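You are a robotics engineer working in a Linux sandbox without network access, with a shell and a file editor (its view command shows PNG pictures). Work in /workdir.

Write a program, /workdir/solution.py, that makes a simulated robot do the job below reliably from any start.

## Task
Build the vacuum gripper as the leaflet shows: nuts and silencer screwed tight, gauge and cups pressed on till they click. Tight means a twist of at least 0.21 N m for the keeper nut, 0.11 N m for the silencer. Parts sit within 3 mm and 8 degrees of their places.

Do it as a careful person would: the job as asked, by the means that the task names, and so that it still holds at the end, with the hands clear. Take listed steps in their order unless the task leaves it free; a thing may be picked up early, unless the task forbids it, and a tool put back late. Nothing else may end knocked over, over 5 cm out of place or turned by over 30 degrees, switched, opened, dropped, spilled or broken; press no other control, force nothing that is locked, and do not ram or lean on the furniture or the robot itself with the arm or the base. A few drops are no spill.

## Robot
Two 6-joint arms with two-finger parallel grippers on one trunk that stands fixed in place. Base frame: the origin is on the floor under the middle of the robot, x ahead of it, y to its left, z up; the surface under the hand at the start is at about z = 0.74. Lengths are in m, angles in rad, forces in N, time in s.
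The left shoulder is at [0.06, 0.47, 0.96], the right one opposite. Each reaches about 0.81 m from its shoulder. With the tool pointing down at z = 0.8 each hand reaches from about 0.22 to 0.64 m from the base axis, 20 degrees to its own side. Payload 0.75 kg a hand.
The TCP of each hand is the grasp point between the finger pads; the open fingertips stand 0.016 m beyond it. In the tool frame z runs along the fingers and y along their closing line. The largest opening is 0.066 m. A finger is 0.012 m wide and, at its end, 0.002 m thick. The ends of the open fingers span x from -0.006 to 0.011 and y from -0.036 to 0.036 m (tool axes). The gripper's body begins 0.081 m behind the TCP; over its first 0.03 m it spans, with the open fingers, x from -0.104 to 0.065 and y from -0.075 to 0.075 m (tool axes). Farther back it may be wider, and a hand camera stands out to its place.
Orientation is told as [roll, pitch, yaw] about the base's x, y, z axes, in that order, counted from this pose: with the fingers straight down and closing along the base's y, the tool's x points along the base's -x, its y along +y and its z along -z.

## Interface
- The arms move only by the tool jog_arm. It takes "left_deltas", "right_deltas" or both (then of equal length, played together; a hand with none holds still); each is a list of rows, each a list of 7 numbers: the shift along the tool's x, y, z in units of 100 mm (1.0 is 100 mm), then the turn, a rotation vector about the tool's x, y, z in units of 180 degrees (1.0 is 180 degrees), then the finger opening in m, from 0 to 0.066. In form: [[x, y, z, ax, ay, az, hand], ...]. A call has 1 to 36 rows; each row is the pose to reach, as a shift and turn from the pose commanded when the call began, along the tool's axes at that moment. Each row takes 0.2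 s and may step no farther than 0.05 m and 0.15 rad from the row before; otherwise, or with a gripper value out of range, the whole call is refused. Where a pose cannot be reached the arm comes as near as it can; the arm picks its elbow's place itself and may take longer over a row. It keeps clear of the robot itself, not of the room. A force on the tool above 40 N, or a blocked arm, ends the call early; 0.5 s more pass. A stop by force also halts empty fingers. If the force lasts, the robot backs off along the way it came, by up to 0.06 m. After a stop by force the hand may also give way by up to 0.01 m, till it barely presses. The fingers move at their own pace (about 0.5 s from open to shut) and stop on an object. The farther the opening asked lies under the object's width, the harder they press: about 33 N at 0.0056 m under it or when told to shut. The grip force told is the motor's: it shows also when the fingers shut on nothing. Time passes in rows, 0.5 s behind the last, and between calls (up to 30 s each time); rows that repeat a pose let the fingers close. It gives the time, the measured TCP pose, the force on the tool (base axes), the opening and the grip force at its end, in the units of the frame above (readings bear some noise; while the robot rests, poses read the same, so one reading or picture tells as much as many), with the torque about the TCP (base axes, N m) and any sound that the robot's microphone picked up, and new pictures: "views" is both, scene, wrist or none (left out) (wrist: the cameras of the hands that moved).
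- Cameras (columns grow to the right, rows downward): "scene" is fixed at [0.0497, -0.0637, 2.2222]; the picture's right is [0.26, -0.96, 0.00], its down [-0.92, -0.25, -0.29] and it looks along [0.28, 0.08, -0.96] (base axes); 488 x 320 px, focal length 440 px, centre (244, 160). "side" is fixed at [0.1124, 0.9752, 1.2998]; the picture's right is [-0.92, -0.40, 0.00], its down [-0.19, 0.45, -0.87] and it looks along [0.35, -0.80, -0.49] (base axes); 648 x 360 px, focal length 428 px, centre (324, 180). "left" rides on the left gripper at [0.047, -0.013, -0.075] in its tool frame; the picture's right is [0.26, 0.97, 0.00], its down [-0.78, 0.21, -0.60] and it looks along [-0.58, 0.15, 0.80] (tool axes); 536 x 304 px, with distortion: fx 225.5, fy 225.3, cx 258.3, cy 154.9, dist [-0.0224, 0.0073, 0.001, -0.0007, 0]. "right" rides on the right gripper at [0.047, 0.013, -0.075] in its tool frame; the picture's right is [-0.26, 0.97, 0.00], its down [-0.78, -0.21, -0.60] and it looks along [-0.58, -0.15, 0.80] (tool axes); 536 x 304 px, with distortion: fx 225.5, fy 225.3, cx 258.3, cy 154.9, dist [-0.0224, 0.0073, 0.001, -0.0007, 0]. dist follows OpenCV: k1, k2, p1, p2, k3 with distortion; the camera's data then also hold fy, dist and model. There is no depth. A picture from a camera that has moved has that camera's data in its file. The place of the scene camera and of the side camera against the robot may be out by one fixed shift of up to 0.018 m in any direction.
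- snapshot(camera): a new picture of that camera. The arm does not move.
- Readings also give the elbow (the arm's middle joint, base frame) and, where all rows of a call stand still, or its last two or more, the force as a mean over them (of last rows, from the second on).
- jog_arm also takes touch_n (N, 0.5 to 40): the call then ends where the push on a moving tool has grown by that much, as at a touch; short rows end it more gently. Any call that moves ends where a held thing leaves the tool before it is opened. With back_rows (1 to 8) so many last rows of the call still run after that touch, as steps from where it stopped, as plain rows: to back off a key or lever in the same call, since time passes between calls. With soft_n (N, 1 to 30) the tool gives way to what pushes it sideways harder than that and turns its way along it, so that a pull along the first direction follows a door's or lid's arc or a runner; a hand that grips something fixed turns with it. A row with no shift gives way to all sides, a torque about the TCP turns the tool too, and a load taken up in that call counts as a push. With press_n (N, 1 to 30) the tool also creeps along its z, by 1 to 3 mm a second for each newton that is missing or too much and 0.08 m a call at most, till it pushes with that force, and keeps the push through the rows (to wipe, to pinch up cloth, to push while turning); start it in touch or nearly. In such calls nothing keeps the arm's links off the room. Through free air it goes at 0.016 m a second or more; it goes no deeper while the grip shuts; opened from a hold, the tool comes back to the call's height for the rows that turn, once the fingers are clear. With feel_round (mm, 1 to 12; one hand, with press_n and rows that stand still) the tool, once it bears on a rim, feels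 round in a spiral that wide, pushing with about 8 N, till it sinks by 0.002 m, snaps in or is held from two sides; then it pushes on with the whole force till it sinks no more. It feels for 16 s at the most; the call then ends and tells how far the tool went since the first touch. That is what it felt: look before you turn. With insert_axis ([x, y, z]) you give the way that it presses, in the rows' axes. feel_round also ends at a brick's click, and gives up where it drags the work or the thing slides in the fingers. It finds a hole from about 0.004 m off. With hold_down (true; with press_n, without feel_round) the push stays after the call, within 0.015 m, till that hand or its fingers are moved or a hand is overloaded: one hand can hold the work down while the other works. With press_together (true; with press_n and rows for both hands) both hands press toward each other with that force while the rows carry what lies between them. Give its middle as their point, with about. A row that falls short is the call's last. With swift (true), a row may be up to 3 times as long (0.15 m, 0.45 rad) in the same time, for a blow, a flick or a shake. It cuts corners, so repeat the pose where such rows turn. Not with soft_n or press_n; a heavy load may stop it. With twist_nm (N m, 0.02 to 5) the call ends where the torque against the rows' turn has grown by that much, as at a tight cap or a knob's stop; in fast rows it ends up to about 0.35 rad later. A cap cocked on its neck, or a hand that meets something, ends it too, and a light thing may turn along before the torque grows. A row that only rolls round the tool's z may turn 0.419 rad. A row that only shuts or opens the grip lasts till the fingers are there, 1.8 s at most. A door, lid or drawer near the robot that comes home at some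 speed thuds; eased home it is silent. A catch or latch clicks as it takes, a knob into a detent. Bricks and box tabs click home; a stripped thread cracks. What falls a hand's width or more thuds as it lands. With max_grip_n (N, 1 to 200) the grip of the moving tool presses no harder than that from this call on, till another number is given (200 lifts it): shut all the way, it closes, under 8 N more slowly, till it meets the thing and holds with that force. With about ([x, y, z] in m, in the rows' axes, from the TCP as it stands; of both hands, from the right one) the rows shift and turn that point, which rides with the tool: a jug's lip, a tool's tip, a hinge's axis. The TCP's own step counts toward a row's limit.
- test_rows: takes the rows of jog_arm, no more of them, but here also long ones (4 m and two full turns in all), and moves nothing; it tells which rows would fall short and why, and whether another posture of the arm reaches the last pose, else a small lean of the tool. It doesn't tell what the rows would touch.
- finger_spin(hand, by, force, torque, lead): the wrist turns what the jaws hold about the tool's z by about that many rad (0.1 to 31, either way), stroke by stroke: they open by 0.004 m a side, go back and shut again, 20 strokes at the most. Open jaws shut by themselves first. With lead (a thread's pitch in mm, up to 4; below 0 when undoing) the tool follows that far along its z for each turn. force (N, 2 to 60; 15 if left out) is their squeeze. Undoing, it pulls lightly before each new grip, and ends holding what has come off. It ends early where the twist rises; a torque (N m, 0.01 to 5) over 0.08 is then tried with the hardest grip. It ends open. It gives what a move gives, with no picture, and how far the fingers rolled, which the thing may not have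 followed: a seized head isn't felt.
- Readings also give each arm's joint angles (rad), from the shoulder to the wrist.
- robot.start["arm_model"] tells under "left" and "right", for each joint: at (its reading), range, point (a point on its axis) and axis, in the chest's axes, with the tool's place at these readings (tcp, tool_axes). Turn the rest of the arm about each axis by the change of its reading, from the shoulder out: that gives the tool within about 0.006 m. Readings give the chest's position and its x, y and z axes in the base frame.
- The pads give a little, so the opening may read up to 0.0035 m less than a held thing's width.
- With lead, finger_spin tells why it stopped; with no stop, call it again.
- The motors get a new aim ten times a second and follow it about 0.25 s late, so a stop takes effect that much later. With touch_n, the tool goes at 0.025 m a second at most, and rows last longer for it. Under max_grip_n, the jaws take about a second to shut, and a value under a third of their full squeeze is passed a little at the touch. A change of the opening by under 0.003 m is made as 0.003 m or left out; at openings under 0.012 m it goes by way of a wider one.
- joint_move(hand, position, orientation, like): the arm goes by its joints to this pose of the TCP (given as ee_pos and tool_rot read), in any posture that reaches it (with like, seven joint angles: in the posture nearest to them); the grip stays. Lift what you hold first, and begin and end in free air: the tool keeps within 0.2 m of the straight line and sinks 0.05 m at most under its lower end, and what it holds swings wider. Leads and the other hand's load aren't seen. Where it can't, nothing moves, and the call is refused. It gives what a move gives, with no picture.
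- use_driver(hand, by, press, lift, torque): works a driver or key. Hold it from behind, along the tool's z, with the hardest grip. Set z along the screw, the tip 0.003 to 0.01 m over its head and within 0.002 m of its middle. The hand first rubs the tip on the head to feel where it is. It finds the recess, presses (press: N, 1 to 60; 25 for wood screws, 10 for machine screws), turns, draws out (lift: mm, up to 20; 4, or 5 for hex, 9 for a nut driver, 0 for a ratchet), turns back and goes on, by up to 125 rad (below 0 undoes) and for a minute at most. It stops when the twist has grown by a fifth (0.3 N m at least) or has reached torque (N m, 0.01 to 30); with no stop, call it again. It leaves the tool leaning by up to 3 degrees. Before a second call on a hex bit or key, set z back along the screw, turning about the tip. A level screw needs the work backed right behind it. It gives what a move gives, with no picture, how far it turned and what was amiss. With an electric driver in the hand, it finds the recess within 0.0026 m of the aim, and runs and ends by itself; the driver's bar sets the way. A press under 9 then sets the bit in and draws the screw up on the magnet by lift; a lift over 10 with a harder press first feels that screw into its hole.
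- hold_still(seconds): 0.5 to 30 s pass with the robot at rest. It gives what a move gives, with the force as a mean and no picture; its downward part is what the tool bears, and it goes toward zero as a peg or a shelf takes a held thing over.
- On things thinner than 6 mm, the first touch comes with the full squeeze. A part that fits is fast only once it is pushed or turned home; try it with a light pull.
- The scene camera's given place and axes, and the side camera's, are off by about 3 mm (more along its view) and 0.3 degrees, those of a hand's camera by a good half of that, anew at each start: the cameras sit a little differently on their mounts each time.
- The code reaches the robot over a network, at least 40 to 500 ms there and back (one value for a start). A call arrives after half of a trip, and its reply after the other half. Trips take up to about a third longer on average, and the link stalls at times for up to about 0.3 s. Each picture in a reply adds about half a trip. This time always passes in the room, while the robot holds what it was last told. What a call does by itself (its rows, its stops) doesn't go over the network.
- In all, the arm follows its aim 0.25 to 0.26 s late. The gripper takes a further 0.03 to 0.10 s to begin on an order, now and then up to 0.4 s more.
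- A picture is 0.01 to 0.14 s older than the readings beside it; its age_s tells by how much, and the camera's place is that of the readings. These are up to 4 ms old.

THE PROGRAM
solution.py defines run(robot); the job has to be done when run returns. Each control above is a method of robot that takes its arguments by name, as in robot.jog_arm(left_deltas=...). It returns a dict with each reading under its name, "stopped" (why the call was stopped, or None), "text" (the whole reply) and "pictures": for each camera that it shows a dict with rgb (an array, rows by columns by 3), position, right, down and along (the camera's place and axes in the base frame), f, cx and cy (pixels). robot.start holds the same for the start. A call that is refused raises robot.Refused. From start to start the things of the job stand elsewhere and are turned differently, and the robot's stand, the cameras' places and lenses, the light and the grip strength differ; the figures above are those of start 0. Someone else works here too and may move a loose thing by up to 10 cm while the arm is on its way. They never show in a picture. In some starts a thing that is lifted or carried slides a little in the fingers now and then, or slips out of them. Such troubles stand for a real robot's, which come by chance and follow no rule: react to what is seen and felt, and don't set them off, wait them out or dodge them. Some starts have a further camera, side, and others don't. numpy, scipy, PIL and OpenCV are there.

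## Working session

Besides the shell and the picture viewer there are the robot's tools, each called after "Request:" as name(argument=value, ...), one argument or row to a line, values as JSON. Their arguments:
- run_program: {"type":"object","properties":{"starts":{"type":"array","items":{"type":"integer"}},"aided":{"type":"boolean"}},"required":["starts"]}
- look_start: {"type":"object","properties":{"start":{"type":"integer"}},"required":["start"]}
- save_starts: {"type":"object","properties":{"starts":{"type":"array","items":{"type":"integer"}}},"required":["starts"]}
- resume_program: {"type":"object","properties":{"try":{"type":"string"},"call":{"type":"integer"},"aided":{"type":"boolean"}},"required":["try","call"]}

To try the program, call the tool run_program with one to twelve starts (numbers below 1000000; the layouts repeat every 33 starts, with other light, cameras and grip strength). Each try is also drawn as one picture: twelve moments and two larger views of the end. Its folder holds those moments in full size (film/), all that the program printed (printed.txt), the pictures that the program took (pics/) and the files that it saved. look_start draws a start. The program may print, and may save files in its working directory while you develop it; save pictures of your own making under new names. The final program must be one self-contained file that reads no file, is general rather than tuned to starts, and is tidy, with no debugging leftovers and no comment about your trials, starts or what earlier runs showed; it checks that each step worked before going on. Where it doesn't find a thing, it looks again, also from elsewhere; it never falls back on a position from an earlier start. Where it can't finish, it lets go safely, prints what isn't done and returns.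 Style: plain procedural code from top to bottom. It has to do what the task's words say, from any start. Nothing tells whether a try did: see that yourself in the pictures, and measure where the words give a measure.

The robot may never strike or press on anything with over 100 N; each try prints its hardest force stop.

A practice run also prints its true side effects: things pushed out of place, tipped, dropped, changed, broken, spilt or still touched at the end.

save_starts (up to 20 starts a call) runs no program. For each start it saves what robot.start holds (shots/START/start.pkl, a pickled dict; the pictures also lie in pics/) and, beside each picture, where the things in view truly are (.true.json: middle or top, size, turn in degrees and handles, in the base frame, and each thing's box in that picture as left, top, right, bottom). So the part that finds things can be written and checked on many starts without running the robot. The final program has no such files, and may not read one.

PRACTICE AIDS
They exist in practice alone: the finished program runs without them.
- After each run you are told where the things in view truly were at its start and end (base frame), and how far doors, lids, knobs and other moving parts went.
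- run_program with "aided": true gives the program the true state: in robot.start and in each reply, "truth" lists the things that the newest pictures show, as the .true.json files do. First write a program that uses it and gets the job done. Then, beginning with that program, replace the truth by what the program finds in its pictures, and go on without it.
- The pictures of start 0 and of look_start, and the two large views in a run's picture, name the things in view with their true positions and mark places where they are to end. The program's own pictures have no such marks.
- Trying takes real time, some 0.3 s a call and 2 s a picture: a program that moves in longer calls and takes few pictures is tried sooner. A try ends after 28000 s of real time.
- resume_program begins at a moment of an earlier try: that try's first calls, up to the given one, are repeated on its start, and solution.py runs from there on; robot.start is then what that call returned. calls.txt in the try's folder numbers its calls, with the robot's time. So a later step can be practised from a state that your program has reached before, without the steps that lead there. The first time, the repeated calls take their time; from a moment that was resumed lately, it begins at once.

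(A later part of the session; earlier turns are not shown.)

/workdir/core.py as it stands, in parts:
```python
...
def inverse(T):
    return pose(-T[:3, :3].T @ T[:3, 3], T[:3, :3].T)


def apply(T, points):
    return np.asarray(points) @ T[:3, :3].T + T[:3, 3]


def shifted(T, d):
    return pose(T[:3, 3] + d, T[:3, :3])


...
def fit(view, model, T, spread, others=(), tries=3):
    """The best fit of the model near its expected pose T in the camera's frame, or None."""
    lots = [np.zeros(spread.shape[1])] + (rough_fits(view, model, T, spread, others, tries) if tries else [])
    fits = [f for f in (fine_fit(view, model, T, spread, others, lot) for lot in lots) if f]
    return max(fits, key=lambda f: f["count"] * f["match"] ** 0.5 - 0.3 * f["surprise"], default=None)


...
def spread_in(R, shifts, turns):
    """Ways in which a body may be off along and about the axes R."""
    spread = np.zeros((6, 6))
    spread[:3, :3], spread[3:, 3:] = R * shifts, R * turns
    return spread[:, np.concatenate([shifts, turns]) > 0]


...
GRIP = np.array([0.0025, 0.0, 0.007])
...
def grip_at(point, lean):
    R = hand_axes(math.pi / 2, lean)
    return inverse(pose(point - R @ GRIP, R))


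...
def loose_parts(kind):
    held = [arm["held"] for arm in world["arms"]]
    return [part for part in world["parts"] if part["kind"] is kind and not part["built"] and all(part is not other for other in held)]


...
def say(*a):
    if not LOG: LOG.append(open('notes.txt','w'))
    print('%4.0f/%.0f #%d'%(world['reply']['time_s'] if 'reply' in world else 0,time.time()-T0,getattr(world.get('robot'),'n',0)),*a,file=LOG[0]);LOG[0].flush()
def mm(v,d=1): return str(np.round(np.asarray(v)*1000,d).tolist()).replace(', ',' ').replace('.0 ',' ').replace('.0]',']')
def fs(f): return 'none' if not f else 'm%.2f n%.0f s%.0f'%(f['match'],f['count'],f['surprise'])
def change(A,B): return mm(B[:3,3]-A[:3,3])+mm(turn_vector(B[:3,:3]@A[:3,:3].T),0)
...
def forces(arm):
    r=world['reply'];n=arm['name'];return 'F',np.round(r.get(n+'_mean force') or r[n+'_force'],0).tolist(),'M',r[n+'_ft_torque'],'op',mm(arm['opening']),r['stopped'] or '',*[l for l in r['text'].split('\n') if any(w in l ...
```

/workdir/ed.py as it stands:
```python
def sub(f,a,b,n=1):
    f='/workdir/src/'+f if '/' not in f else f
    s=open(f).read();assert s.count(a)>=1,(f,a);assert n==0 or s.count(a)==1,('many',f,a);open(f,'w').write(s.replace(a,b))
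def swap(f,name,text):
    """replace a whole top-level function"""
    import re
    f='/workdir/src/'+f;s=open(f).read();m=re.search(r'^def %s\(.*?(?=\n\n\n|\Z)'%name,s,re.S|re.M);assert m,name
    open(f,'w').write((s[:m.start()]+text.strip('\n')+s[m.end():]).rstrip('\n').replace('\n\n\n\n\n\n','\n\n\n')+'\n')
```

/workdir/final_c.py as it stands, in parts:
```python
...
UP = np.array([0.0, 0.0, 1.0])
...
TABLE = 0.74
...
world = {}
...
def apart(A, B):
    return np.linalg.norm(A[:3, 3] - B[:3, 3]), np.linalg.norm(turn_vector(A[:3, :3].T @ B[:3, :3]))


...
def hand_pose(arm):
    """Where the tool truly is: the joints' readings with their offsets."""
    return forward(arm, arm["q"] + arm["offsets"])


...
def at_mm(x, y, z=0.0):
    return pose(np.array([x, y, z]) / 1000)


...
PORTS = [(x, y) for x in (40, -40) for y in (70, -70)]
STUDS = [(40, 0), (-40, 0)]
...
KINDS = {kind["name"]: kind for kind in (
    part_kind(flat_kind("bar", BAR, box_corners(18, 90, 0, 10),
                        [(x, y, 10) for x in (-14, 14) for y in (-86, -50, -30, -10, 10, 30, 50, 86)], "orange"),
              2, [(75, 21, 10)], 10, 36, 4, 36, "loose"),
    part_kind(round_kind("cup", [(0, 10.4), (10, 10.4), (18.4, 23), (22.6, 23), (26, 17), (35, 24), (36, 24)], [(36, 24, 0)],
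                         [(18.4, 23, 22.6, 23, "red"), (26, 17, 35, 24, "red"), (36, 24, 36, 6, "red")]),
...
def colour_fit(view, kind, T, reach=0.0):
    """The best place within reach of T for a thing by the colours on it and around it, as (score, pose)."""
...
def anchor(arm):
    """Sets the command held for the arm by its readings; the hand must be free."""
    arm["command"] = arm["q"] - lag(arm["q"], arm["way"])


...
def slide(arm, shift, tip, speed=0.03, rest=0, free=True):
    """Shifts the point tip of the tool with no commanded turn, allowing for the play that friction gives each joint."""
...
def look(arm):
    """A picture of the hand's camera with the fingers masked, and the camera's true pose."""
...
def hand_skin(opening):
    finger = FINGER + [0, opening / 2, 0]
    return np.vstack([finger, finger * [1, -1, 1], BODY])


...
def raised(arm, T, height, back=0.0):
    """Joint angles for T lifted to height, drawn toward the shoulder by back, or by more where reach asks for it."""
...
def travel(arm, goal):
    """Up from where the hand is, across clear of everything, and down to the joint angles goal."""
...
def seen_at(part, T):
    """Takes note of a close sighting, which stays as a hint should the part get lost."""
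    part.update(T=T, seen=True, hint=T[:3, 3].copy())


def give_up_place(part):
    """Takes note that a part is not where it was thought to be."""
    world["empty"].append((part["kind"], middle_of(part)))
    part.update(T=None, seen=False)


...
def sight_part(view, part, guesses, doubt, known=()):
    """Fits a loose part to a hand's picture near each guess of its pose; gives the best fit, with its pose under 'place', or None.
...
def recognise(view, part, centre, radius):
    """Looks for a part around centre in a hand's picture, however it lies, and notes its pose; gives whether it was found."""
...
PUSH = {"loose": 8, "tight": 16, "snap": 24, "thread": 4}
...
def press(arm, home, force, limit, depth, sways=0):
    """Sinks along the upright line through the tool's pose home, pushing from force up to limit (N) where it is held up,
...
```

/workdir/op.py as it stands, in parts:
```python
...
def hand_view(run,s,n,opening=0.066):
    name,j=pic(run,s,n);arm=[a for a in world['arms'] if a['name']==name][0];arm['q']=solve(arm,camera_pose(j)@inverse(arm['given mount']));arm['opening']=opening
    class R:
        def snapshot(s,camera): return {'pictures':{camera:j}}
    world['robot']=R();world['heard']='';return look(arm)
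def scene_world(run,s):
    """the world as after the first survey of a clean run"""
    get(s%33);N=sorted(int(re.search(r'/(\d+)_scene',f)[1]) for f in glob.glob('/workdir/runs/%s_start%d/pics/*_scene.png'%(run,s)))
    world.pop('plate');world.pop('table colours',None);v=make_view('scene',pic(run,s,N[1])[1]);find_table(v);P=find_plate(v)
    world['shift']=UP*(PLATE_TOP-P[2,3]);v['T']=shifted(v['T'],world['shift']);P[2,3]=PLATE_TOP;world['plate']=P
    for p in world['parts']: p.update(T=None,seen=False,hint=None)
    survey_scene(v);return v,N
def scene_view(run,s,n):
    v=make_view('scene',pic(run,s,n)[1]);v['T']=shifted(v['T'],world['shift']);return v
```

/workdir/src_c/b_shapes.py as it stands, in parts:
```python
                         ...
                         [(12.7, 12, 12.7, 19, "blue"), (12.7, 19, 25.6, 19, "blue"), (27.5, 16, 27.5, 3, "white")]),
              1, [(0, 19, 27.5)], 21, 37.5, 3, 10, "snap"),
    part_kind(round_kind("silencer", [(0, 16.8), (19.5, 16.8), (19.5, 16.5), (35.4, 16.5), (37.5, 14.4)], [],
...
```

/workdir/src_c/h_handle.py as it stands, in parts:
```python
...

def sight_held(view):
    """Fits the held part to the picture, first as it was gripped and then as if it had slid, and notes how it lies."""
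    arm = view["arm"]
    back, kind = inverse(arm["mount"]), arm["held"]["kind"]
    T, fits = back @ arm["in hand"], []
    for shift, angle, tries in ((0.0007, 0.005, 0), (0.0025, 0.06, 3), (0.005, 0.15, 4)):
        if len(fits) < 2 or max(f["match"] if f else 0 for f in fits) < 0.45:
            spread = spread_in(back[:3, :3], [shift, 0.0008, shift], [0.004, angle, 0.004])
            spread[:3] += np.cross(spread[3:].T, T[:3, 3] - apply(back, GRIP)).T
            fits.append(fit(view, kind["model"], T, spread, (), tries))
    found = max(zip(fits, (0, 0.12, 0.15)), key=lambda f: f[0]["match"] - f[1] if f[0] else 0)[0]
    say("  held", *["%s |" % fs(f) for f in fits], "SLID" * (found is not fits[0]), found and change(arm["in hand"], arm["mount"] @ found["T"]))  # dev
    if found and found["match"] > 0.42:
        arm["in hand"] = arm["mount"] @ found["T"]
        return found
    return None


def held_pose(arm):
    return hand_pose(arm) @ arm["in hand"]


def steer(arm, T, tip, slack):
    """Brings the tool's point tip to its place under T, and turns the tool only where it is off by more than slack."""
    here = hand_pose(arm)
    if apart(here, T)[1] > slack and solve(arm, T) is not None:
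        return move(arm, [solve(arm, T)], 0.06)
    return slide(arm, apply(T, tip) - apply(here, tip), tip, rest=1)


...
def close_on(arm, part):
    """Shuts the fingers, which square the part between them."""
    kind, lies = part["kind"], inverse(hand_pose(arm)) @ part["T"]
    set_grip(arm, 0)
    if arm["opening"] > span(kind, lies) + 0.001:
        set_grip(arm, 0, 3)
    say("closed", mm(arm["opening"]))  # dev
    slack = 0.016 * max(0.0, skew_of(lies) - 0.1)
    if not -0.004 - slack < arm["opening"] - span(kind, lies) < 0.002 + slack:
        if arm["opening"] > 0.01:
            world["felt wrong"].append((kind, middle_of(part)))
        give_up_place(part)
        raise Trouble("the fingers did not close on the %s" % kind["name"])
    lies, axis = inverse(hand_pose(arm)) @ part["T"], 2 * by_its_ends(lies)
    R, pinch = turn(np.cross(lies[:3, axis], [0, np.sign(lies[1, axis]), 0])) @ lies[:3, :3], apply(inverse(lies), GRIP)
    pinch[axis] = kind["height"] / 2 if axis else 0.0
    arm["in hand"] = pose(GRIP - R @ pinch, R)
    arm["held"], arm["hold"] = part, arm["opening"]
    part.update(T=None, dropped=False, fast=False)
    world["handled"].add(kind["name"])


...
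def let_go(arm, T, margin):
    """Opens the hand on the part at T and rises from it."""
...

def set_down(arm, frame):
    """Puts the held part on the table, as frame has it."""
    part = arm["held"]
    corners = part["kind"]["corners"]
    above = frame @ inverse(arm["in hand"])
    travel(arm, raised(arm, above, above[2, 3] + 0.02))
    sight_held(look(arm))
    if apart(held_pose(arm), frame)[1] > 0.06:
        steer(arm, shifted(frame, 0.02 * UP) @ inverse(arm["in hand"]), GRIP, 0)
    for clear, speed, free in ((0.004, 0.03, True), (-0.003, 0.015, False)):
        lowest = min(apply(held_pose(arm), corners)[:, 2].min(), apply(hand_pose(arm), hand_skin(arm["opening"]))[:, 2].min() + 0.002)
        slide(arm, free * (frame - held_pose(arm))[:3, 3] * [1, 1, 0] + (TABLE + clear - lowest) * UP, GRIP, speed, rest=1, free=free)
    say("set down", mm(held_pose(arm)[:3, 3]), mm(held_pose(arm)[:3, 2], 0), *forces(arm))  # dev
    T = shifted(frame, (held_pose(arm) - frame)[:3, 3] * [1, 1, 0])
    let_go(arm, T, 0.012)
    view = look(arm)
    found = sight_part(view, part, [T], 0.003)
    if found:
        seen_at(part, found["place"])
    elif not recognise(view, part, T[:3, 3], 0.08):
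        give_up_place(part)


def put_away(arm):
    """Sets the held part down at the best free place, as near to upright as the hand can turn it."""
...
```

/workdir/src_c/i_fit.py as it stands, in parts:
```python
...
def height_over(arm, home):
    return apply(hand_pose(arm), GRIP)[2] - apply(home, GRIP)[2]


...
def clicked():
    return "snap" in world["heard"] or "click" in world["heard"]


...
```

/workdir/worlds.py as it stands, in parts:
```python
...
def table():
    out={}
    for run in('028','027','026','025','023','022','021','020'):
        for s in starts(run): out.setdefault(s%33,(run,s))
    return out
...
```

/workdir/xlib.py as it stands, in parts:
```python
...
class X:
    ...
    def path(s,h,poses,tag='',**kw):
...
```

View /tmp/m.png

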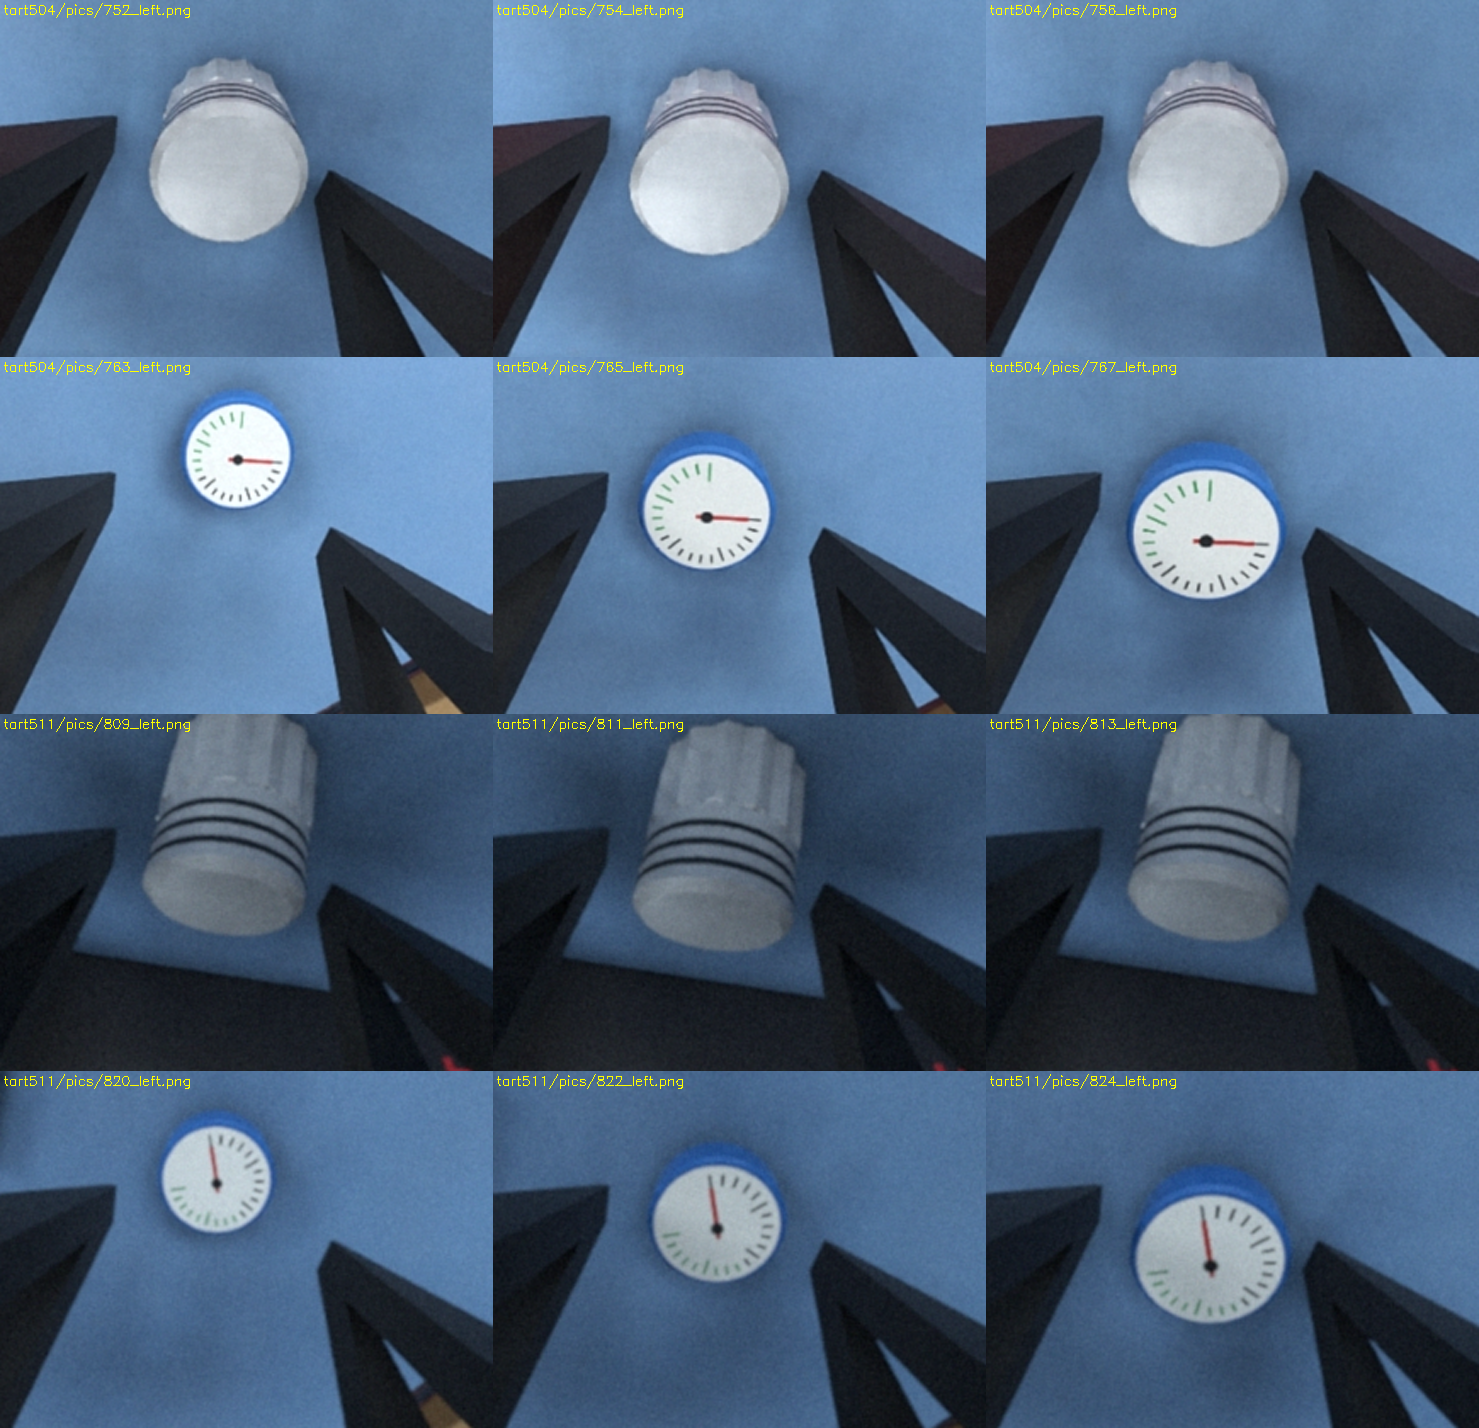

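```bash
cd /workdir && python - <<'E'
import glob,re
good=[];bad=[];sg=[]
for f in sorted(glob.glob('runs/02[5-8]*/notes.txt')):
    L=open(f).read().split('\n');cur=None
    for l in L:
        m=re.search(r'PLAN (\w+)',l)
        if m: cur=m[1];seq=[]
        m=re.search(r'part (\w+) m([\d.]+) n(\d+) s(\d+) c(-?[\d.]+)',l)
        if m and cur==m[1]: seq.append((float(m[2]),int(m[3]),float(m[5])))
        m=re.search(r'closed ([\d.]+)',l)
        if m and cur in('gauge','silencer'):
            w=float(m[1]);(sg if cur=='silencer' else good if w>35 else bad).append((f[5:17],w,seq[:3]));cur=None
for n,X in(('bad',bad),('good',sorted(good,key=lambda x:x[2][0][2] if x[2] else 9)[:10]),('sil',sorted(sg,key=lambda x:x[2][0][2] if x[2] else 9)[:6])):
    print(n)
    for x in X: print(x)
print(sorted(x[1] for x in sg))
E
cat src/ca_colour.py
```

```text
bad
('025_start156', 32.2, [(0.5, 74, 0.84), (0.5, 90, 0.79), (0.6, 125, 0.83)])
('026_start170', 32.9, [(0.52, 79, 0.87), (0.59, 108, 0.78), (0.61, 126, 0.81)])
('026_start173', 28.5, [(0.59, 78, 0.61), (0.55, 118, 0.25), (0.63, 138, 0.12)])
('026_start173', 28.8, [(0.62, 81, 0.61), (0.61, 127, 0.28), (0.6, 132, 0.19)])
('026_start173', 28.8, [(0.65, 82, 0.62), (0.58, 121, 0.29), (0.62, 138, 0.18)])
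('026_start173', 28.8, [(0.59, 86, 0.58), (0.59, 126, 0.3), (0.61, 132, 0.16)])
('026_start173', 28.5, [(0.64, 79, 0.62), (0.57, 120, 0.31), (0.62, 138, 0.16)])
('026_start173', 29.4, [(0.57, 84, 0.58), (0.6, 127, 0.31), (0.56, 126, 0.23)])
('026_start173', 28.8, [(0.65, 77, 0.62), (0.59, 122, 0.29), (0.58, 128, 0.19)])
('026_start173', 28.2, [(0.6, 88, 0.59), (0.59, 125, 0.3), (0.56, 125, 0.26)])
('026_start173', 29.4, [(0.56, 79, 0.6), (0.57, 122, 0.29), (0.62, 137, 0.2)])
('026_start173', 28.5, [(0.56, 82, 0.61), (0.58, 123, 0.3), (0.62, 133, 0.22)])
('026_start173', 28.8, [(0.56, 80, 0.6), (0.59, 125, 0.29), (0.62, 137, 0.18)])
('026_start173', 29.1, [(0.58, 87, 0.62), (0.57, 118, 0.35), (0.63, 136, 0.28)])
('026_start173', 29.1, [(0.65, 82, 0.63), (0.55, 117, 0.29), (0.6, 133, 0.23)])
('026_start173', 28.8, [(0.65, 76, 0.61), (0.6, 129, 0.29), (0.63, 134, 0.21)])
('026_start173', 28.5, [(0.57, 83, 0.63), (0.59, 121, 0.34), (0.62, 133, 0.28)])
('027_start179', 31.9, [(0.53, 81, 0.74), (0.61, 112, 0.79), (0.61, 125, 0.75)])
('027_start181', 28.8, [(0.66, 116, 0.54), (0.65, 133, 0.46), (0.66, 138, 0.32)])
('027_start207', 32.0, [(0.56, 83, 0.78), (0.59, 104, 0.75), (0.65, 130, 0.81)])
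('028_start210', 32.4, [(0.55, 84, 0.87), (0.63, 111, 0.84), (0.62, 131, 0.77)])
('028_start212', 32.0, [(0.5, 75, 0.74), (0.53, 96, 0.73), (0.62, 122, 0.71)])
('028_start235', 31.5, [(0.54, 86, 0.71), (0.46, 81, 0.64), (0.64, 122, 0.63)])
('028_start240', 31.9, [(0.57, 90, 0.87), (0.59, 109, 0.77), (0.65, 134, 0.81)])
good
('025_start160', 36.2, [(0.88, 83, 0.52), (0.85, 176, 0.97), (0.87, 187, 0.97)])
('028_start226', 36.5, [(0.88, 99, 0.63), (0.84, 180, 0.96), (0.85, 193, 0.97)])
('026_start185', 36.5, [(0.88, 112, 0.64), (0.75, 159, 0.83), (0.62, 138, 0.76)])
('025_start164', 36.2, [(0.85, 122, 0.86), (0.89, 179, 0.96), (0.87, 181, 0.97)])
('028_start212', 36.6, [(0.73, 117, 0.87), (0.72, 132, 0.64), (0.76, 149, 0.6)])
('026_start172', 36.5, [(0.86, 134, 0.89), (0.86, 160, 0.95), (0.88, 176, 0.94)])
('026_start167', 36.5, [(0.87, 131, 0.91), (0.81, 145, 0.87), (0.83, 168, 0.88)])
('028_start219', 36.5, [(0.81, 128, 0.91), (0.84, 154, 0.87), (0.84, 171, 0.87)])
('028_start235', 36.7, [(0.83, 125, 0.94), (0.84, 151, 0.83), (0.82, 167, 0.87)])
('026_start177', 36.3, [(0.86, 136, 0.95), (0.82, 150, 0.93), (0.83, 170, 0.89)])
sil
('025_start158', 31.3, [(0.95, 38, 0.18), (0.81, 84, 0.56), (0.78, 109, 0.92)])
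('028_start224', 31.2, [(0.95, 45, 0.25), (0.8, 87, 0.64), (0.78, 124, 0.89)])
('026_start167', 32.8, [(0.86, 78, 0.47), (0.74, 101, 0.73), (0.71, 110, 0.68)])
('025_start156', 31.9, [(0.82, 65, 0.5), (0.7, 95, 0.95), (0.68, 109, 0.89)])
('028_start239', 32.3, [(0.87, 54, 0.51), (0.78, 112, 0.99), (0.77, 123, 0.93)])
('028_start219', 31.9, [(0.83, 74, 0.54), (0.76, 108, 0.59), (0.78, 119, 0.5)])
[31.2, 31.2, 31.3, 31.3, 31.3, 31.4, 31.4, 31.4, 31.4, 31.4, 31.5, 31.5, 31.5, 31.5, 31.7, 31.7, 31.8, 31.8, 31.9, 31.9, 31.9, 31.9, 31.9, 31.9, 31.9, 31.9, 32.0, 32.0, 32.0, 32.0, 32.0, 32.0, 32.0, 32.1, 32.1, 32.2, 32.2, 32.3, 32.3, 32.4, 32.5, 32.5, 32.6, 32.6, 32.6, 32.6, 32.7, 32.7, 32.8, 32.8, 32.8, 32.8, 32.8, 32.8, 45.8]
# ---------------------------------------------------- telling things by colour

def shades(view):
    """For each material, how likely each pixel shows it; grey takes in white, and any is all but the table."""
    if "shades" not in view:
        colours = view["rgb"][view["free"] > 0][::5]
        blue = colours[(colours[:, 2] > 1.3 * colours[:, 0] + 3) & (colours[:, 2] > colours[:, 1]) & (colours[:, 1] > colours[:, 0])]
        tables = world.setdefault("table colours", {})
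        if len(blue) > 0.15 * len(colours) or view["name"] not in tables:
            tables[view["name"]] = np.median(blue if len(blue) else colours, 0)
        logs = np.log((cv2.GaussianBlur(view["rgb"], (0, 0), 0.5).clip(0) + 8) / (tables[view["name"]] + 8))
        features = logs[..., [0, 2, 1]] - logs[..., 1:2] * np.float32([1, 1, 0])
        maps = np.array([sum(np.exp(-0.5 * (((features - tint[:3]) / tint[3:]) ** 2).sum(2)) / tint[3:].prod()
                             for tint in np.float32(tints)) for tints in MATERIALS.values()])
        maps /= maps.sum(0) + 1
        maps[SHADE["grey"]] += maps[SHADE["white"]]
        view["shades"] = np.concatenate([maps, 1 - maps[:1]]) * view["free"]
    return view["shades"]


def cover(view, points, materials=SHADE):
    """Takes these materials out of account where the picture shows a known body with these corners."""
    points = apply(inverse(view["T"]), points)
    if points[:, 2].max() > 0.02:
        mask, hull = np.zeros(view["free"].shape, np.uint8), cv2.convexHull(np.rint(pixels(view, points)).astype(np.int32))
        cv2.fillConvexPoly(mask, hull, 1)
        cv2.polylines(mask, [hull], True, 1, 3)
        for material in materials:
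            shades(view)[SHADE[material]][mask > 0] = 0


def shade_at(view, material, uv):
    h, w = view["free"].shape
    return shades(view)[material, np.rint(uv[..., 1]).clip(0, h - 1).astype(int), np.rint(uv[..., 0]).clip(0, w - 1).astype(int)]


def colour_fit(view, kind, T, reach=0.0):
    """The best place within reach of T for a thing by the colours on it and around it, as (score, pose)."""
    B, paint = inverse(view["T"]) @ T, kind["paint"]
    points = apply(B, paint[:, :3])
    weight = np.maximum(0, -(paint[:, 3:6] @ B[:3, :3].T * unit(points)).sum(1))
    points, materials, weight = points[weight > 0], paint[weight > 0, 6].astype(int), weight[weight > 0]
    hull = cv2.convexHull(pixels(view, apply(B, kind["corners"])).astype(np.float32))[:, 0]
    sides = np.roll(hull, -1, 0) - hull
    around = hull + sides / 2 + 1.7 * unit(sides[:, ::-1] * [1, -1])
    around = np.vstack([around - sides / 3, around, around + sides / 3])
    lengths = np.tile(np.linalg.norm(sides, axis=1), 3)
    steps = np.linspace(-reach, reach, 9 if reach else 1)
    shifts = np.array([(x, y, 0) for x in steps for y in steps])
    centre = points.mean(0) if len(points) else B[:3, 3]
    moves = (pixels(view, centre + shifts @ view["T"][:3, :3]) - pixels(view, centre))[:, None]
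    inside = shade_at(view, materials, pixels(view, points) + moves) @ weight / (weight.sum() + 1e-9)
    outside = shade_at(view, int(paint[-1, 6]), around + moves) @ lengths / (lengths.sum() + 1e-9)
    score = inside - 0.6 * outside
    best = np.argmax(score - 2 * np.linalg.norm(shifts, axis=1))
    return score[best], shifted(T, shifts[best])


def floor_under(points):
    """The height of the table or the plate under each point."""
    if "plate" not in world:
        return np.full(points.shape[:-1], TABLE)
    local = abs(apply(inverse(world["plate"]), points))
    return np.where((local[..., 0] < 0.062) & (local[..., 1] < 0.145), world["plate"][2, 3], TABLE)


def inset(points):
    """How far each point lies inside the table's outline."""
    corners = world["table"]
    inward = unit((np.roll(corners, -1, 0) - corners)[:, ::-1] * [-1, 1])
    return (points[..., :2] @ inward.T - (corners * inward).sum(1)).min(-1)


def level_grid(centre, radius):
    steps = np.arange(-radius, radius, 0.003)
    x, y = np.meshgrid(centre[0] + steps, centre[1] + steps)
    return np.stack([x, y, np.full(x.shape, TABLE)], -1)


def from_above(view, material, points):
    return shade_at(view, material, pixels(view, apply(inverse(view["T"]), points)))


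def seek(view, kind, centre, radius, count):
    """Likely poses of a thing around centre, best first, as (score, pose): at up to count places, the best few for each."""
    grid = level_grid(centre, radius)
    grid[..., 2] = floor_under(grid)
    size, height = np.linalg.norm(kind["corners"][:, :2], axis=1).max(), kind["corners"][:, 2].max()
    seen = np.max([from_above(view, SHADE[name], grid + 0.7 * height * UP) for name in kind["materials"]], 0) * (inset(grid) > 0.008)
    if kind["round"]:
        strips = cv2.morphologyEx(cv2.dilate(seen, np.ones((3, 3))), cv2.MORPH_OPEN, np.ones((41, 1)), borderValue=0)
        seen = np.maximum(seen - 1.5 * strips, 0)
    blur = (0.6 if kind["round"] else 0.4) * size / 0.003
    blob = cv2.GaussianBlur(seen, (0, 0), blur) - 0.7 * cv2.GaussianBlur(seen, (0, 0), 2.5 * blur)
    peaks = (blob == cv2.dilate(blob, np.ones((5, 5)))) & (blob > 0.04) & (inset(grid) > 0.012)
    poses = []
    for point in grid[peaks][np.argsort(-blob[peaks])[:count]]:
        fits = sorted((colour_fit(view, kind, shifted(rest, point), 0.006 + 0.2 * size) for rest in kind["rests"]), key=lambda f: -f[0])
        standing = [f for f in fits[3:] if abs(f[1][2, 2]) > 0.99 and kind["round"]]
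        poses += [colour_fit(view, kind, T, 0.002 + 0.03 * size) for _, T in fits[:3] + standing]
    poses = [(score, T) for score, T in poses if inset(apply(T, height / 2 * UP)) > 0.008]
    return sorted(poses, key=lambda f: -f[0] - 0.2 * upright(f[1]))
```

```bash
cd /workdir && cat > /tmp/t8.py <<'E'
import sys;sys.path.insert(0,'/workdir')
from op import *
import os
K=KINDS['stem']
for run,S in (('033',range(500,512)),('030',[int(d[-3:]) for d in sorted(glob.glob('/workdir/runs/030_*'))]),('029',[int(d[-3:]) for d in sorted(glob.glob('/workdir/runs/029_*'))])):
  for s in S:
    try: v,N=scene_world(run,s)
    except Exception as e: print(s,'x',e);continue
    out=[]
    for n in N[1:]:
        v=scene_view(run,s,n)
        bars=[colour_fit(v,KINDS['bar'],world['plate']@at_mm(x,y,4),0.004)[0] for x,y in STUDS]
        if min(bars)>0.2: break
        fl=[colour_fit(v,K,world['plate']@at_mm(x,y,0),0.004)[0] for x,y in PORTS]
        out.append('%d:'%n+','.join('%d'%round(100*f) for f in fl)+('B' if max(bars)>0.2 else ''))
    print(s,' '.join(out[:1]+out[-3:] if s!=507 else out),flush=True)
E
timeout 560 python /tmp/t8.py; cat ed.py; cat sol_dev.py
```

```text
500 4:14,16,26,28 132:9,12,24,27 372:-3,-5,-1,6 518:70,70,53,56
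501 4:3,2,3,6 349:-2,-2,-3,-7 384:95,-3,-4,-7 468:94,92,86,82
502 4:2,2,0,2 423:94,92,-6,-5 480:94,92,76,-6 548:94,92,77,79
503 4:0,-1,1,1 102:0,0,0,1 326:-2,-2,-1,-2 439:90,93,97,97
504 4:7,3,1,2 112:6,3,0,2 355:2,-4,-2,-3 478:89,80,94,93
505 4:5,7,2,2 120:5,7,2,1 364:2,3,-1,-1 490:93,95,97,97
506 4:9,4,1,1 117:8,4,0,2 350:4,1,-3,-2 478:91,87,95,94
507 4:5,8,13,12 30:5,10,11,14 121:5,8,16,11 358:-4,-4,-5,-7 458:-3,-4,-7,-10 478:-3,-3,-7,-10 608:88,87,65,-8 654:87,85,63,64 800:52,56,1,61B 899:53,55,2,63B 996:52,55,-3,65B 1085:52,55,-1,64B 1099:52,55,-2,64B 1206:53,56,-6,66B 1302:52,56,-9,62B
508 4:19,13,30,23 410:-8,-5,1,1 441:70,-3,-1,1 532:68,74,55,59
509 4:13,13,4,1 465:90,85,94,-1 474:90,85,94,-2 523:91,85,94,94
510 5:0,0,-1,-1 114:0,1,-1,2 352:-2,-2,-3,-4 481:96,92,88,89
511 4:4,8,10,5 99:5,5,8,4 339:-3,-4,-4,-11 463:84,85,68,69
406 4:6,8,2,1 362:3,8,-2,-2 455:95,92,97,-1 481:94,91,97,97
408 4:9,8,11,7 485:78,87,-5,-9 552:-6,-2,64,63 609:0,0,64,64B
409 4:25,29,25,33 360:-6,-8,-11,-3 471:63,34,36,36 505:19,14,38,31B
414 4:8,4,1,3 523:95,90,98,-1 524:95,90,98,-2 525:94,90,98,-2
415 4:10,8,4,1 109:11,9,4,4 346:6,5,-1,-2 480:93,88,95,95
416 4:9,9,1,1 161:9,9,1,1 431:6,6,-2,-2 578:94,87,96,98
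419 4:4,6,4,6 102:3,5,1,5 367:-3,-3,-5,-5 509:88,80,86,83
420 4:7,2,0,0 148:8,2,1,0 375:5,-1,-1,-1 515:88,84,94,95
421 4:2,-1,1,0 106:1,-2,1,1 366:-1,-4,-1,-2 474:91,82,95,94
423 4:1,4,1,1 437:85,90,96,-2 527:85,90,96,-1 563:83,0,96,96
425 4:7,0,2,1 369:4,-2,-2,-1 400:83,-2,-1,-1 481:84,76,90,88
426 5:9,5,3,5 129:9,8,1,5 367:6,1,-2,-3 527:84,78,89,86
330 4:8,13,2,2 153:8,13,2,1 382:5,10,-2,-2 525:96,87,94,92
332 4:1,1,2,1 103:1,3,6,1 351:-2,-2,-4,-3 466:97,96,86,86
333 4:8,6,1,2 416:6,3,-1,-1 511:92,88,96,-2 541:92,87,96,93
335 4:9,5,1,2 124:9,5,0,1 358:7,4,-2,-2 469:93,90,98,94
336 4:6,9,12,19 353:-7,-8,-8,-2 448:78,71,61,-3 487:77,72,59,57
337 4:7,5,1,2 98:7,6,1,1 325:5,3,0,-2 446:90,83,96,88
340 4:3,5,1,2 352:1,2,-1,-1 413:92,91,-2,-1 490:93,92,97,96
341 4:1,1,0,-1 105:1,0,0,1 338:-1,-1,-2,-2 464:97,97,93,93
343 4:25,37,40,40 70:25,38,40,41 71:26,37,39,41 72:27,37,40,41
345 4:5,8,0,0 363:3,6,-1,-1 368:3,5,-1,-1 470:92,94,98,97
347 4:4,4,4,3 223:-3,-4,5,3 383:-3,-3,-9,-7 521:91,87,75,75
361 4:5,4,3,8 466:84,78,-12,-10 471:84,78,-12,-10 579:86,80,65,65
def sub(f,a,b,n=1):
    f='/workdir/src/'+f if '/' not in f else f
    s=open(f).read();assert s.count(a)>=1,(f,a);assert n==0 or s.count(a)==1,('many',f,a);open(f,'w').write(s.replace(a,b))
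def swap(f,name,text):
    """replace a whole top-level function"""
    import re
    f='/workdir/src/'+f;s=open(f).read();m=re.search(r'^def %s\(.*?(?=\n\n\n|\Z)'%name,s,re.S|re.M);assert m,name
    open(f,'w').write((s[:m.start()]+text.strip('\n')+s[m.end():]).rstrip('\n').replace('\n\n\n\n\n\n','\n\n\n')+'\n')
import sys
sys.path.insert(0,'/workdir')
from dev import dev_run
def run(robot): dev_run(robot,real=11000)
```

```bash
cd /workdir && rm -rf src_d && python - <<'E'
from ed import *
# gauge width
sub('b_shapes.py','21, 37.5, 3, 10, "snap")','21, 38, 3, 10, "snap")')
# held part: also far slid
swap('h_handle.py','sight_held','''
def sight_held(view):
    """Fits the held part to the picture, first as it was gripped and then as if it had slid ever more, and notes how it lies."""
    arm = view["arm"]
    back, kind, fits = inverse(arm["mount"]), arm["held"]["kind"], []
    for sunk, shift, angle, tries in ((0, 0.0007, 0.005, 0), (0, 0.0025, 0.06, 3), (0, 0.005, 0.15, 4), (0.018, 0.005, 0.1, 4)):
        if len(fits) < 2 or max(f["match"] if f else 0 for f in fits) < 0.45:
            T = shifted(back @ arm["in hand"], -sunk * view["T"][2, :3])
            spread = spread_in(back[:3, :3], [shift, 0.0008, shift], [0.004, angle, 0.004])
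            spread[:3] += np.cross(spread[3:].T, T[:3, 3] - apply(back, GRIP)).T
            fits.append(fit(view, kind["model"], T, spread, (), tries))
    found = max(zip(fits, (0, 0.12, 0.15, 0.2)), key=lambda f: f[0]["match"] - f[1] if f[0] else 0)[0]
    say("  held", *["%s |" % fs(f) for f in fits], "SLID" * (found is not fits[0]), found and change(arm["in hand"], arm["mount"] @ found["T"]))  # dev
    if found and found["match"] > 0.42:
        arm["in hand"] = arm["mount"] @ found["T"]
        return found
    return None
''')
E
python build.py && cat > /tmp/t9.py <<'E'
import sys;sys.path.insert(0,'/workdir')
from op import *
import core
run,s='033',507
v,N=scene_world(run,s)
arm=world['arms'][0];K=KINDS['stem'];part=loose_parts(K)[0]
core.say=lambda *a:print(*a)
for lean in (0,5,10):
  for n in (374,378,412,449):
    view=hand_view(run,s,n,0.0095)
    arm['held']=part;arm['in hand']=grip_at([0,0,0.03],math.radians(lean))
    f=sight_held(view);print(lean,n,f and mm(held_pose(arm)[:3,3]),f and mm(held_pose(arm)[:3,2],0))
E
python /tmp/t9.py; cat build.py hooks.py | head -70
```

```text
  held m0.32 n25 s1 | m0.40 n48 s7 | m0.56 n68 s14 | SLID [-0.8 -0.8 17.8][-1 -48 -0]
0 374 [344.9 440.7 742.9] [-55 -9 998]
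  held m0.35 n30 s1 | m0.42 n47 s4 | m0.59 n73 s11 | SLID [0.3 -0.9 15.9][-1 -32 -0]
0 378 [343.5 440.6 744.5] [-2 -19 1000]
  held m0.32 n27 s1 | m0.44 n53 s6 | m0.63 n75 s13 | SLID [-0.3 -0.8 16.9][-1 -38 -0]
0 412 [347.7 443.1 742.3] [-13 -12 1000]
  held m0.25 n21 s0 | m0.41 n52 s8 | m0.65 n87 s15 | SLID [1.2 -0.8 18.3][-0 -24 -0]
0 449 [345.4 442 743.5] [-5 -13 1000]
  held m0.34 n32 s2 | m0.40 n43 s3 | m0.60 n73 s16 | SLID [-3.6 -0.8 18.8][-1 -132 -0]
5 374 [345.1 440.7 742] [-51 -10 999]
  held m0.27 n25 s1 | m0.43 n43 s2 | m0.60 n66 s10 | SLID [-1.9 -0.9 14.5][0 -69 -0]
5 378 [343.2 440.7 746] [47 -27 999]
  held m0.32 n29 s1 | m0.43 n45 s2 | m0.64 n77 s13 | SLID [-2.9 -0.8 17.2][-1 -124 -0]
5 412 [347.7 443.1 742.2] [-12 -12 1000]
  held m0.31 n28 s1 | m0.43 n45 s3 | m0.65 n86 s15 | SLID [-1.4 -0.8 18.5][-0 -111 -0]
5 449 [345.4 442 743.4] [-5 -13 1000]
  held m0.36 n36 s0 | m0.39 n38 s2 | m0.41 n51 s8 | m0.66 n81 s5 | SLID [-7 -0.6 23.4][-0 -201 -0]
10 374 [345.9 440.9 737.8] [-33 -12 999]
  held m0.38 n38 s1 | m0.42 n43 s2 | m0.61 n74 s13 | SLID [-5 -0.9 16.9][-1 -203 -0]
10 378 [343.6 440.6 744] [1 -20 1000]
  held m0.37 n38 s1 | m0.43 n43 s1 | m0.64 n77 s14 | SLID [-5.5 -0.8 17.5][-1 -211 -0]
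10 412 [347.7 443.1 742.1] [-12 -13 1000]
  held m0.34 n34 s1 | m0.43 n46 s2 | m0.57 n68 s10 | SLID [-3.1 -0.9 14.8][1 -161 -0]
10 449 [344.6 442.1 747.5] [32 -18 999]
import glob,sys
def build(dst='/workdir/core.py'):
    s='\n\n'.join(open(f).read().rstrip('\n')+'\n' for f in sorted(glob.glob('/workdir/src/*.py')))
    if dst.endswith('core.py'): s+='\n\n'+open('/workdir/hooks.py').read()
    else: s=''.join(l for l in s.splitlines(True) if not l.rstrip().endswith('# dev'))
    open(dst,'w').write(s)
if __name__=='__main__': build(*sys.argv[1:])
# development hooks
NAMES={'bronze filter':'filter','cup stem':'stem','keeper bar':'bar','ejector cartridge':'cartridge','bellows cup':'cup','keeper nut':'nut'}
import time
LOG=[];T0=time.time();SHOW=[True]
def say(*a):
    if not LOG: LOG.append(open('notes.txt','w'))
    print('%4.0f/%.0f #%d'%(world['reply']['time_s'] if 'reply' in world else 0,time.time()-T0,getattr(world.get('robot'),'n',0)),*a,file=LOG[0]);LOG[0].flush()
def mm(v,d=1): return str(np.round(np.asarray(v)*1000,d).tolist()).replace(', ',' ').replace('.0 ',' ').replace('.0]',']')
def fs(f): return 'none' if not f else 'm%.2f n%.0f s%.0f'%(f['match'],f['count'],f['surprise'])
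def change(A,B): return mm(B[:3,3]-A[:3,3])+mm(turn_vector(B[:3,:3]@A[:3,:3].T),0)
def draw(view,items,scale=2,others=(),gamma=0.7):
    im=(255*(view['rgb'].clip(0,255)/255)**gamma).astype(np.uint8)[...,::-1]
    im=cv2.resize(im,None,fx=scale,fy=scale,interpolation=cv2.INTER_CUBIC)
    for model,T in items:
        for u,v in (pixels(view,visible_edges(view,model,T,others)[0])+0.5)*scale-0.5:
            cv2.circle(im,(int(round(u*16)),int(round(v*16))),10,(0,255,255),-1,cv2.LINE_AA,4)
    return im
def show(view,items,name):
    if SHOW[0]: cv2.imwrite('%04d_%s.jpg'%(world['robot'].n,name),draw(view,items),[1,80])
def truth_of(name,p):
    r=getattr(world['robot'],'last',{});T=[t for t in r.get('truth') or [] if NAMES.get(t['name'],t['name'].split()[-1])==name]
    if not T: return ''
    t=min(T,key=lambda t:np.linalg.norm(np.array(t['centre'][:2])-p[:2]));return 'TRUE %s foot %s tilt %s yaw %s'%(mm(t['centre'][:2]),mm(t['foot_top_z'][0]),t['tilt'],t['yaw'])
def forces(arm):
    r=world['reply'];n=arm['name'];return 'F',np.round(r.get(n+'_mean force') or r[n+'_force'],0).tolist(),'M',r[n+'_ft_torque'],'op',mm(arm['opening']),r['stopped'] or '',*[l for l in r['text'].split('\n') if any(w in l.lower() for w in('sound','click','crack','thud','heard','reach'))]
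```

```bash
cd /workdir && python - <<'E'
from ed import *
swap('h_handle.py','sight_held','''
def sight_held(view, slipped=False):
    """Fits the held part to the picture, first as it was gripped and then as if it had slid ever more, and notes how it lies."""
    arm = view["arm"]
    back, kind, fits = inverse(arm["mount"]), arm["held"]["kind"], []
    for sunk, shift, angle, tries in ((0, 0.0007, 0.005, 0), (0, 0.0025, 0.06, 3), (0, 0.005, 0.15, 4), (0.018, 0.005, 0.1, 4)):
        if slipped or len(fits) < 2 or max(f["match"] if f else 0 for f in fits) < 0.45:
            T = shifted(back @ arm["in hand"], -sunk * view["T"][2, :3])
            spread = spread_in(back[:3, :3], [shift, 0.0008, shift], [0.004, angle, 0.004])
            spread[:3] += np.cross(spread[3:].T, T[:3, 3] - apply(back, GRIP)).T
            fits.append(fit(view, kind["model"], T, spread, (), tries))
    found = max(zip(fits, (0, 0.12, 0.15, 0.2)), key=lambda f: f[0]["match"] - f[1] * (not slipped) if f[0] else 0)[0]
    say("  held", *["%s |" % fs(f) for f in fits], "SLID" * (found is not fits[0]), found and change(arm["in hand"], arm["mount"] @ found["T"]))  # dev
    if found and found["match"] > 0.42:
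        arm["in hand"] = arm["mount"] @ found["T"]
        return found
    return None
''')
swap('h_handle.py','set_down','''
def height_over_table(arm):
    """How far the held part, or else a finger, is from the table."""
    part, fingers = apply(held_pose(arm), arm["held"]["kind"]["corners"]), apply(hand_pose(arm), hand_skin(arm["opening"]))
    return min(part[:, 2].min(), fingers[:, 2].min() + 0.002) - TABLE


def set_down(arm, frame):
    """Puts the held part on the table, as frame has it: by sight, or by feel where it is not seen in the hand."""
    part, above = arm["held"], frame @ inverse(arm["in hand"])
    travel(arm, raised(arm, above, above[2, 3] + 0.025))
    seen = sight_held(look(arm))
    if apart(held_pose(arm), frame)[1] > 0.06:
        steer(arm, shifted(frame, 0.02 * UP) @ inverse(arm["in hand"]), GRIP, 0)
    if not seen:
        press(arm, shifted(hand_pose(arm), -height_over_table(arm) * UP), 3.0, PUSH["loose"], 0.002)
    elif not slide(arm, (frame - held_pose(arm))[:3, 3] * [1, 1, 0] + (0.004 - height_over_table(arm)) * UP, GRIP, rest=1, free=False)["stopped"]:
        anchor(arm)
        slide(arm, (-0.003 - height_over_table(arm)) * UP, GRIP, 0.015, rest=1, free=False)
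    say("set down", bool(seen), mm(held_pose(arm)[:3, 3]), mm(held_pose(arm)[:3, 2], 0), *forces(arm))  # dev
    T = shifted(frame, (held_pose(arm) - frame)[:3, 3] * [1, 1, 0])
    let_go(arm, T, 0.012)
    view = look(arm)
    found = sight_part(view, part, [T], 0.003)
    if found:
        seen_at(part, found["place"])
    elif not recognise(view, part, T[:3, 3], 0.08):
        give_up_place(part)
''')
sub('h_handle.py','''            arm["held"], arm["hold"] = part, arm["opening"]
            put_away(arm)
''','''            slipped, arm["held"], arm["hold"] = arm["opening"] < arm["hold"] - 0.002, part, arm["opening"]
            sight_held(look(arm), slipped)
            put_away(arm)
''')
E
python - <<'E'
import glob,re,collections
import numpy as np
D=collections.defaultdict(list)
for f in sorted(glob.glob('/workdir/runs/02[6-8]*/notes.txt')+glob.glob('/workdir/runs/03[12]*/notes.txt')):
    L=open(f).read().split('\n');cur=None;last=None
    for l in L:
        m=re.search(r'PLAN (\w+)',l)
        if m: cur=m[1]
        if '  held' in l: last=max([float(x) for x in re.findall(r' m([\d.]+) n',l)]+[0])
        if 'set down' in l and last is not None: D[cur].append(last)
for k,v in D.items(): print(k,len(v),np.round(np.sort(v)[:8],2),np.median(v))
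E
```

```text
bar 15 [0.8  0.81 0.81 0.83 0.86 0.87 0.88 0.9 ] 0.9
nut 148 [0.47 0.48 0.49 0.52 0.52 0.53 0.53 0.54] 0.65
silencer 23 [0.64 0.64 0.71 0.72 0.72 0.72 0.73 0.74] 0.75
cup 33 [0.23 0.25 0.44 0.49 0.51 0.59 0.7  0.7 ] 0.77
cartridge 17 [0.6  0.73 0.74 0.75 0.75 0.76 0.79 0.8 ] 0.81
filter 17 [0.29 0.52 0.75 0.76 0.77 0.78 0.79 0.81] 0.84
stem 39 [0.28 0.31 0.4  0.43 0.59 0.61 0.61 0.61] 0.72
gauge 9 [0.39 0.52 0.54 0.55 0.76 0.79 0.85 0.87] 0.76
None 12 [0.48 0.49 0.5  0.51 0.53 0.54 0.55 0.56] 0.545
```

```bash
cd /workdir && python - <<'E'
from ed import *
sub('h_handle.py','''    if not seen:
        press(arm, shifted(hand_pose(arm), -height_over_table(arm) * UP), 3.0, PUSH["loose"], 0.002)
    elif not slide(arm, (frame - held_pose(arm))[:3, 3] * [1, 1, 0] + (0.004 - height_over_table(arm)) * UP, GRIP, rest=1, free=False)["stopped"]:
        anchor(arm)
        slide(arm, (-0.003 - height_over_table(arm)) * UP, GRIP, 0.015, rest=1, free=False)
''','''    if seen:
        for clear, speed, across in ((0.004, 0.03, [1, 1, 0]), (-0.003, 0.015, 0)):
            anchor(arm)
            shift = (frame - held_pose(arm))[:3, 3] * across + (clear - height_over_table(arm)) * UP
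            if slide(arm, shift, GRIP, speed, rest=1, free=False)["stopped"]:
                break
    else:
        press(arm, shifted(hand_pose(arm), -height_over_table(arm) * UP), 3.0, PUSH["loose"], 0.002)
''')
swap('i_fit.py','push_in','''
def tips_in_hand(arm):
    """Whether the held part has tipped in the fingers since it was last seen, as a bar does that is caught at one end."""
    before = arm["in hand"]
    sight_held(look(arm))
    say("TIP", mm(apart(before, arm["in hand"])[1], 0))  # dev
    return apart(before, arm["in hand"])[1] > 0.035


def push_in(arm, home):
    """Pushes the held part as far home as the grip allows, or to where its thread begins; gives whether it went in."""
    part, foot = arm["held"], arm["in hand"][:3, 3]
    joint, entry = part["kind"]["joint"], part["kind"]["entry"]
    last = {"loose": 0.002, "thread": 0.009}.get(joint, entry - 0.003)
    for height in (max(entry - 0.007, last), last):
        if height_over(arm, home) > height + 0.002:
            slide(arm, (height - height_over(arm, home)) * UP, foot, 0.02, rest=1, free=False)
            say("entered", mm(height), mm(height_over(arm, home)), *forces(arm))  # dev
            if not part["kind"]["round"] and height > last and tips_in_hand(arm):
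                return False
            if joint in ("loose", "thread") and height_over(arm, home) > height + 0.004:
                break
    press(arm, home, 3.0, PUSH[joint], {"tight": -0.001, "loose": 0.0}.get(joint, 0.002))
    part["fast"] = clicked()
    return part["fast"] or height_over(arm, home) < last + 0.001 * (joint == "loose")
''')
E
grep -h -A1 "entered 29" runs/02[6-8]*/notes.txt | grep "entered 29" | awk '{print $5}' | sort -n | tr '\n' ' '
```

```text
23.4 24.5 24.7 26.4 26.7 27.0 27.8 27.9 28.0 28.3 28.6 28.6 28.7 28.7 28.7 28.7 28.8 28.9 29.0 29.1 29.1 29.3 29.4 29.4 29.4 29.5 29.5 29.6 29.6 29.7 29.7 29.9 30.0 30.1 30.1 30.2 30.3 30.3 30.3 30.4 30.4 30.5 30.9 31.0 31.0 31.0 31.0 31.1 31.3 31.3 31.6 31.7 31.7 31.9 32.3 32.6 32.6 32.7 32.9 33.2 33.3 33.4 33.5 33.5 34.9 34.9 35.1 35.3 35.6 35.8 36.9 
```

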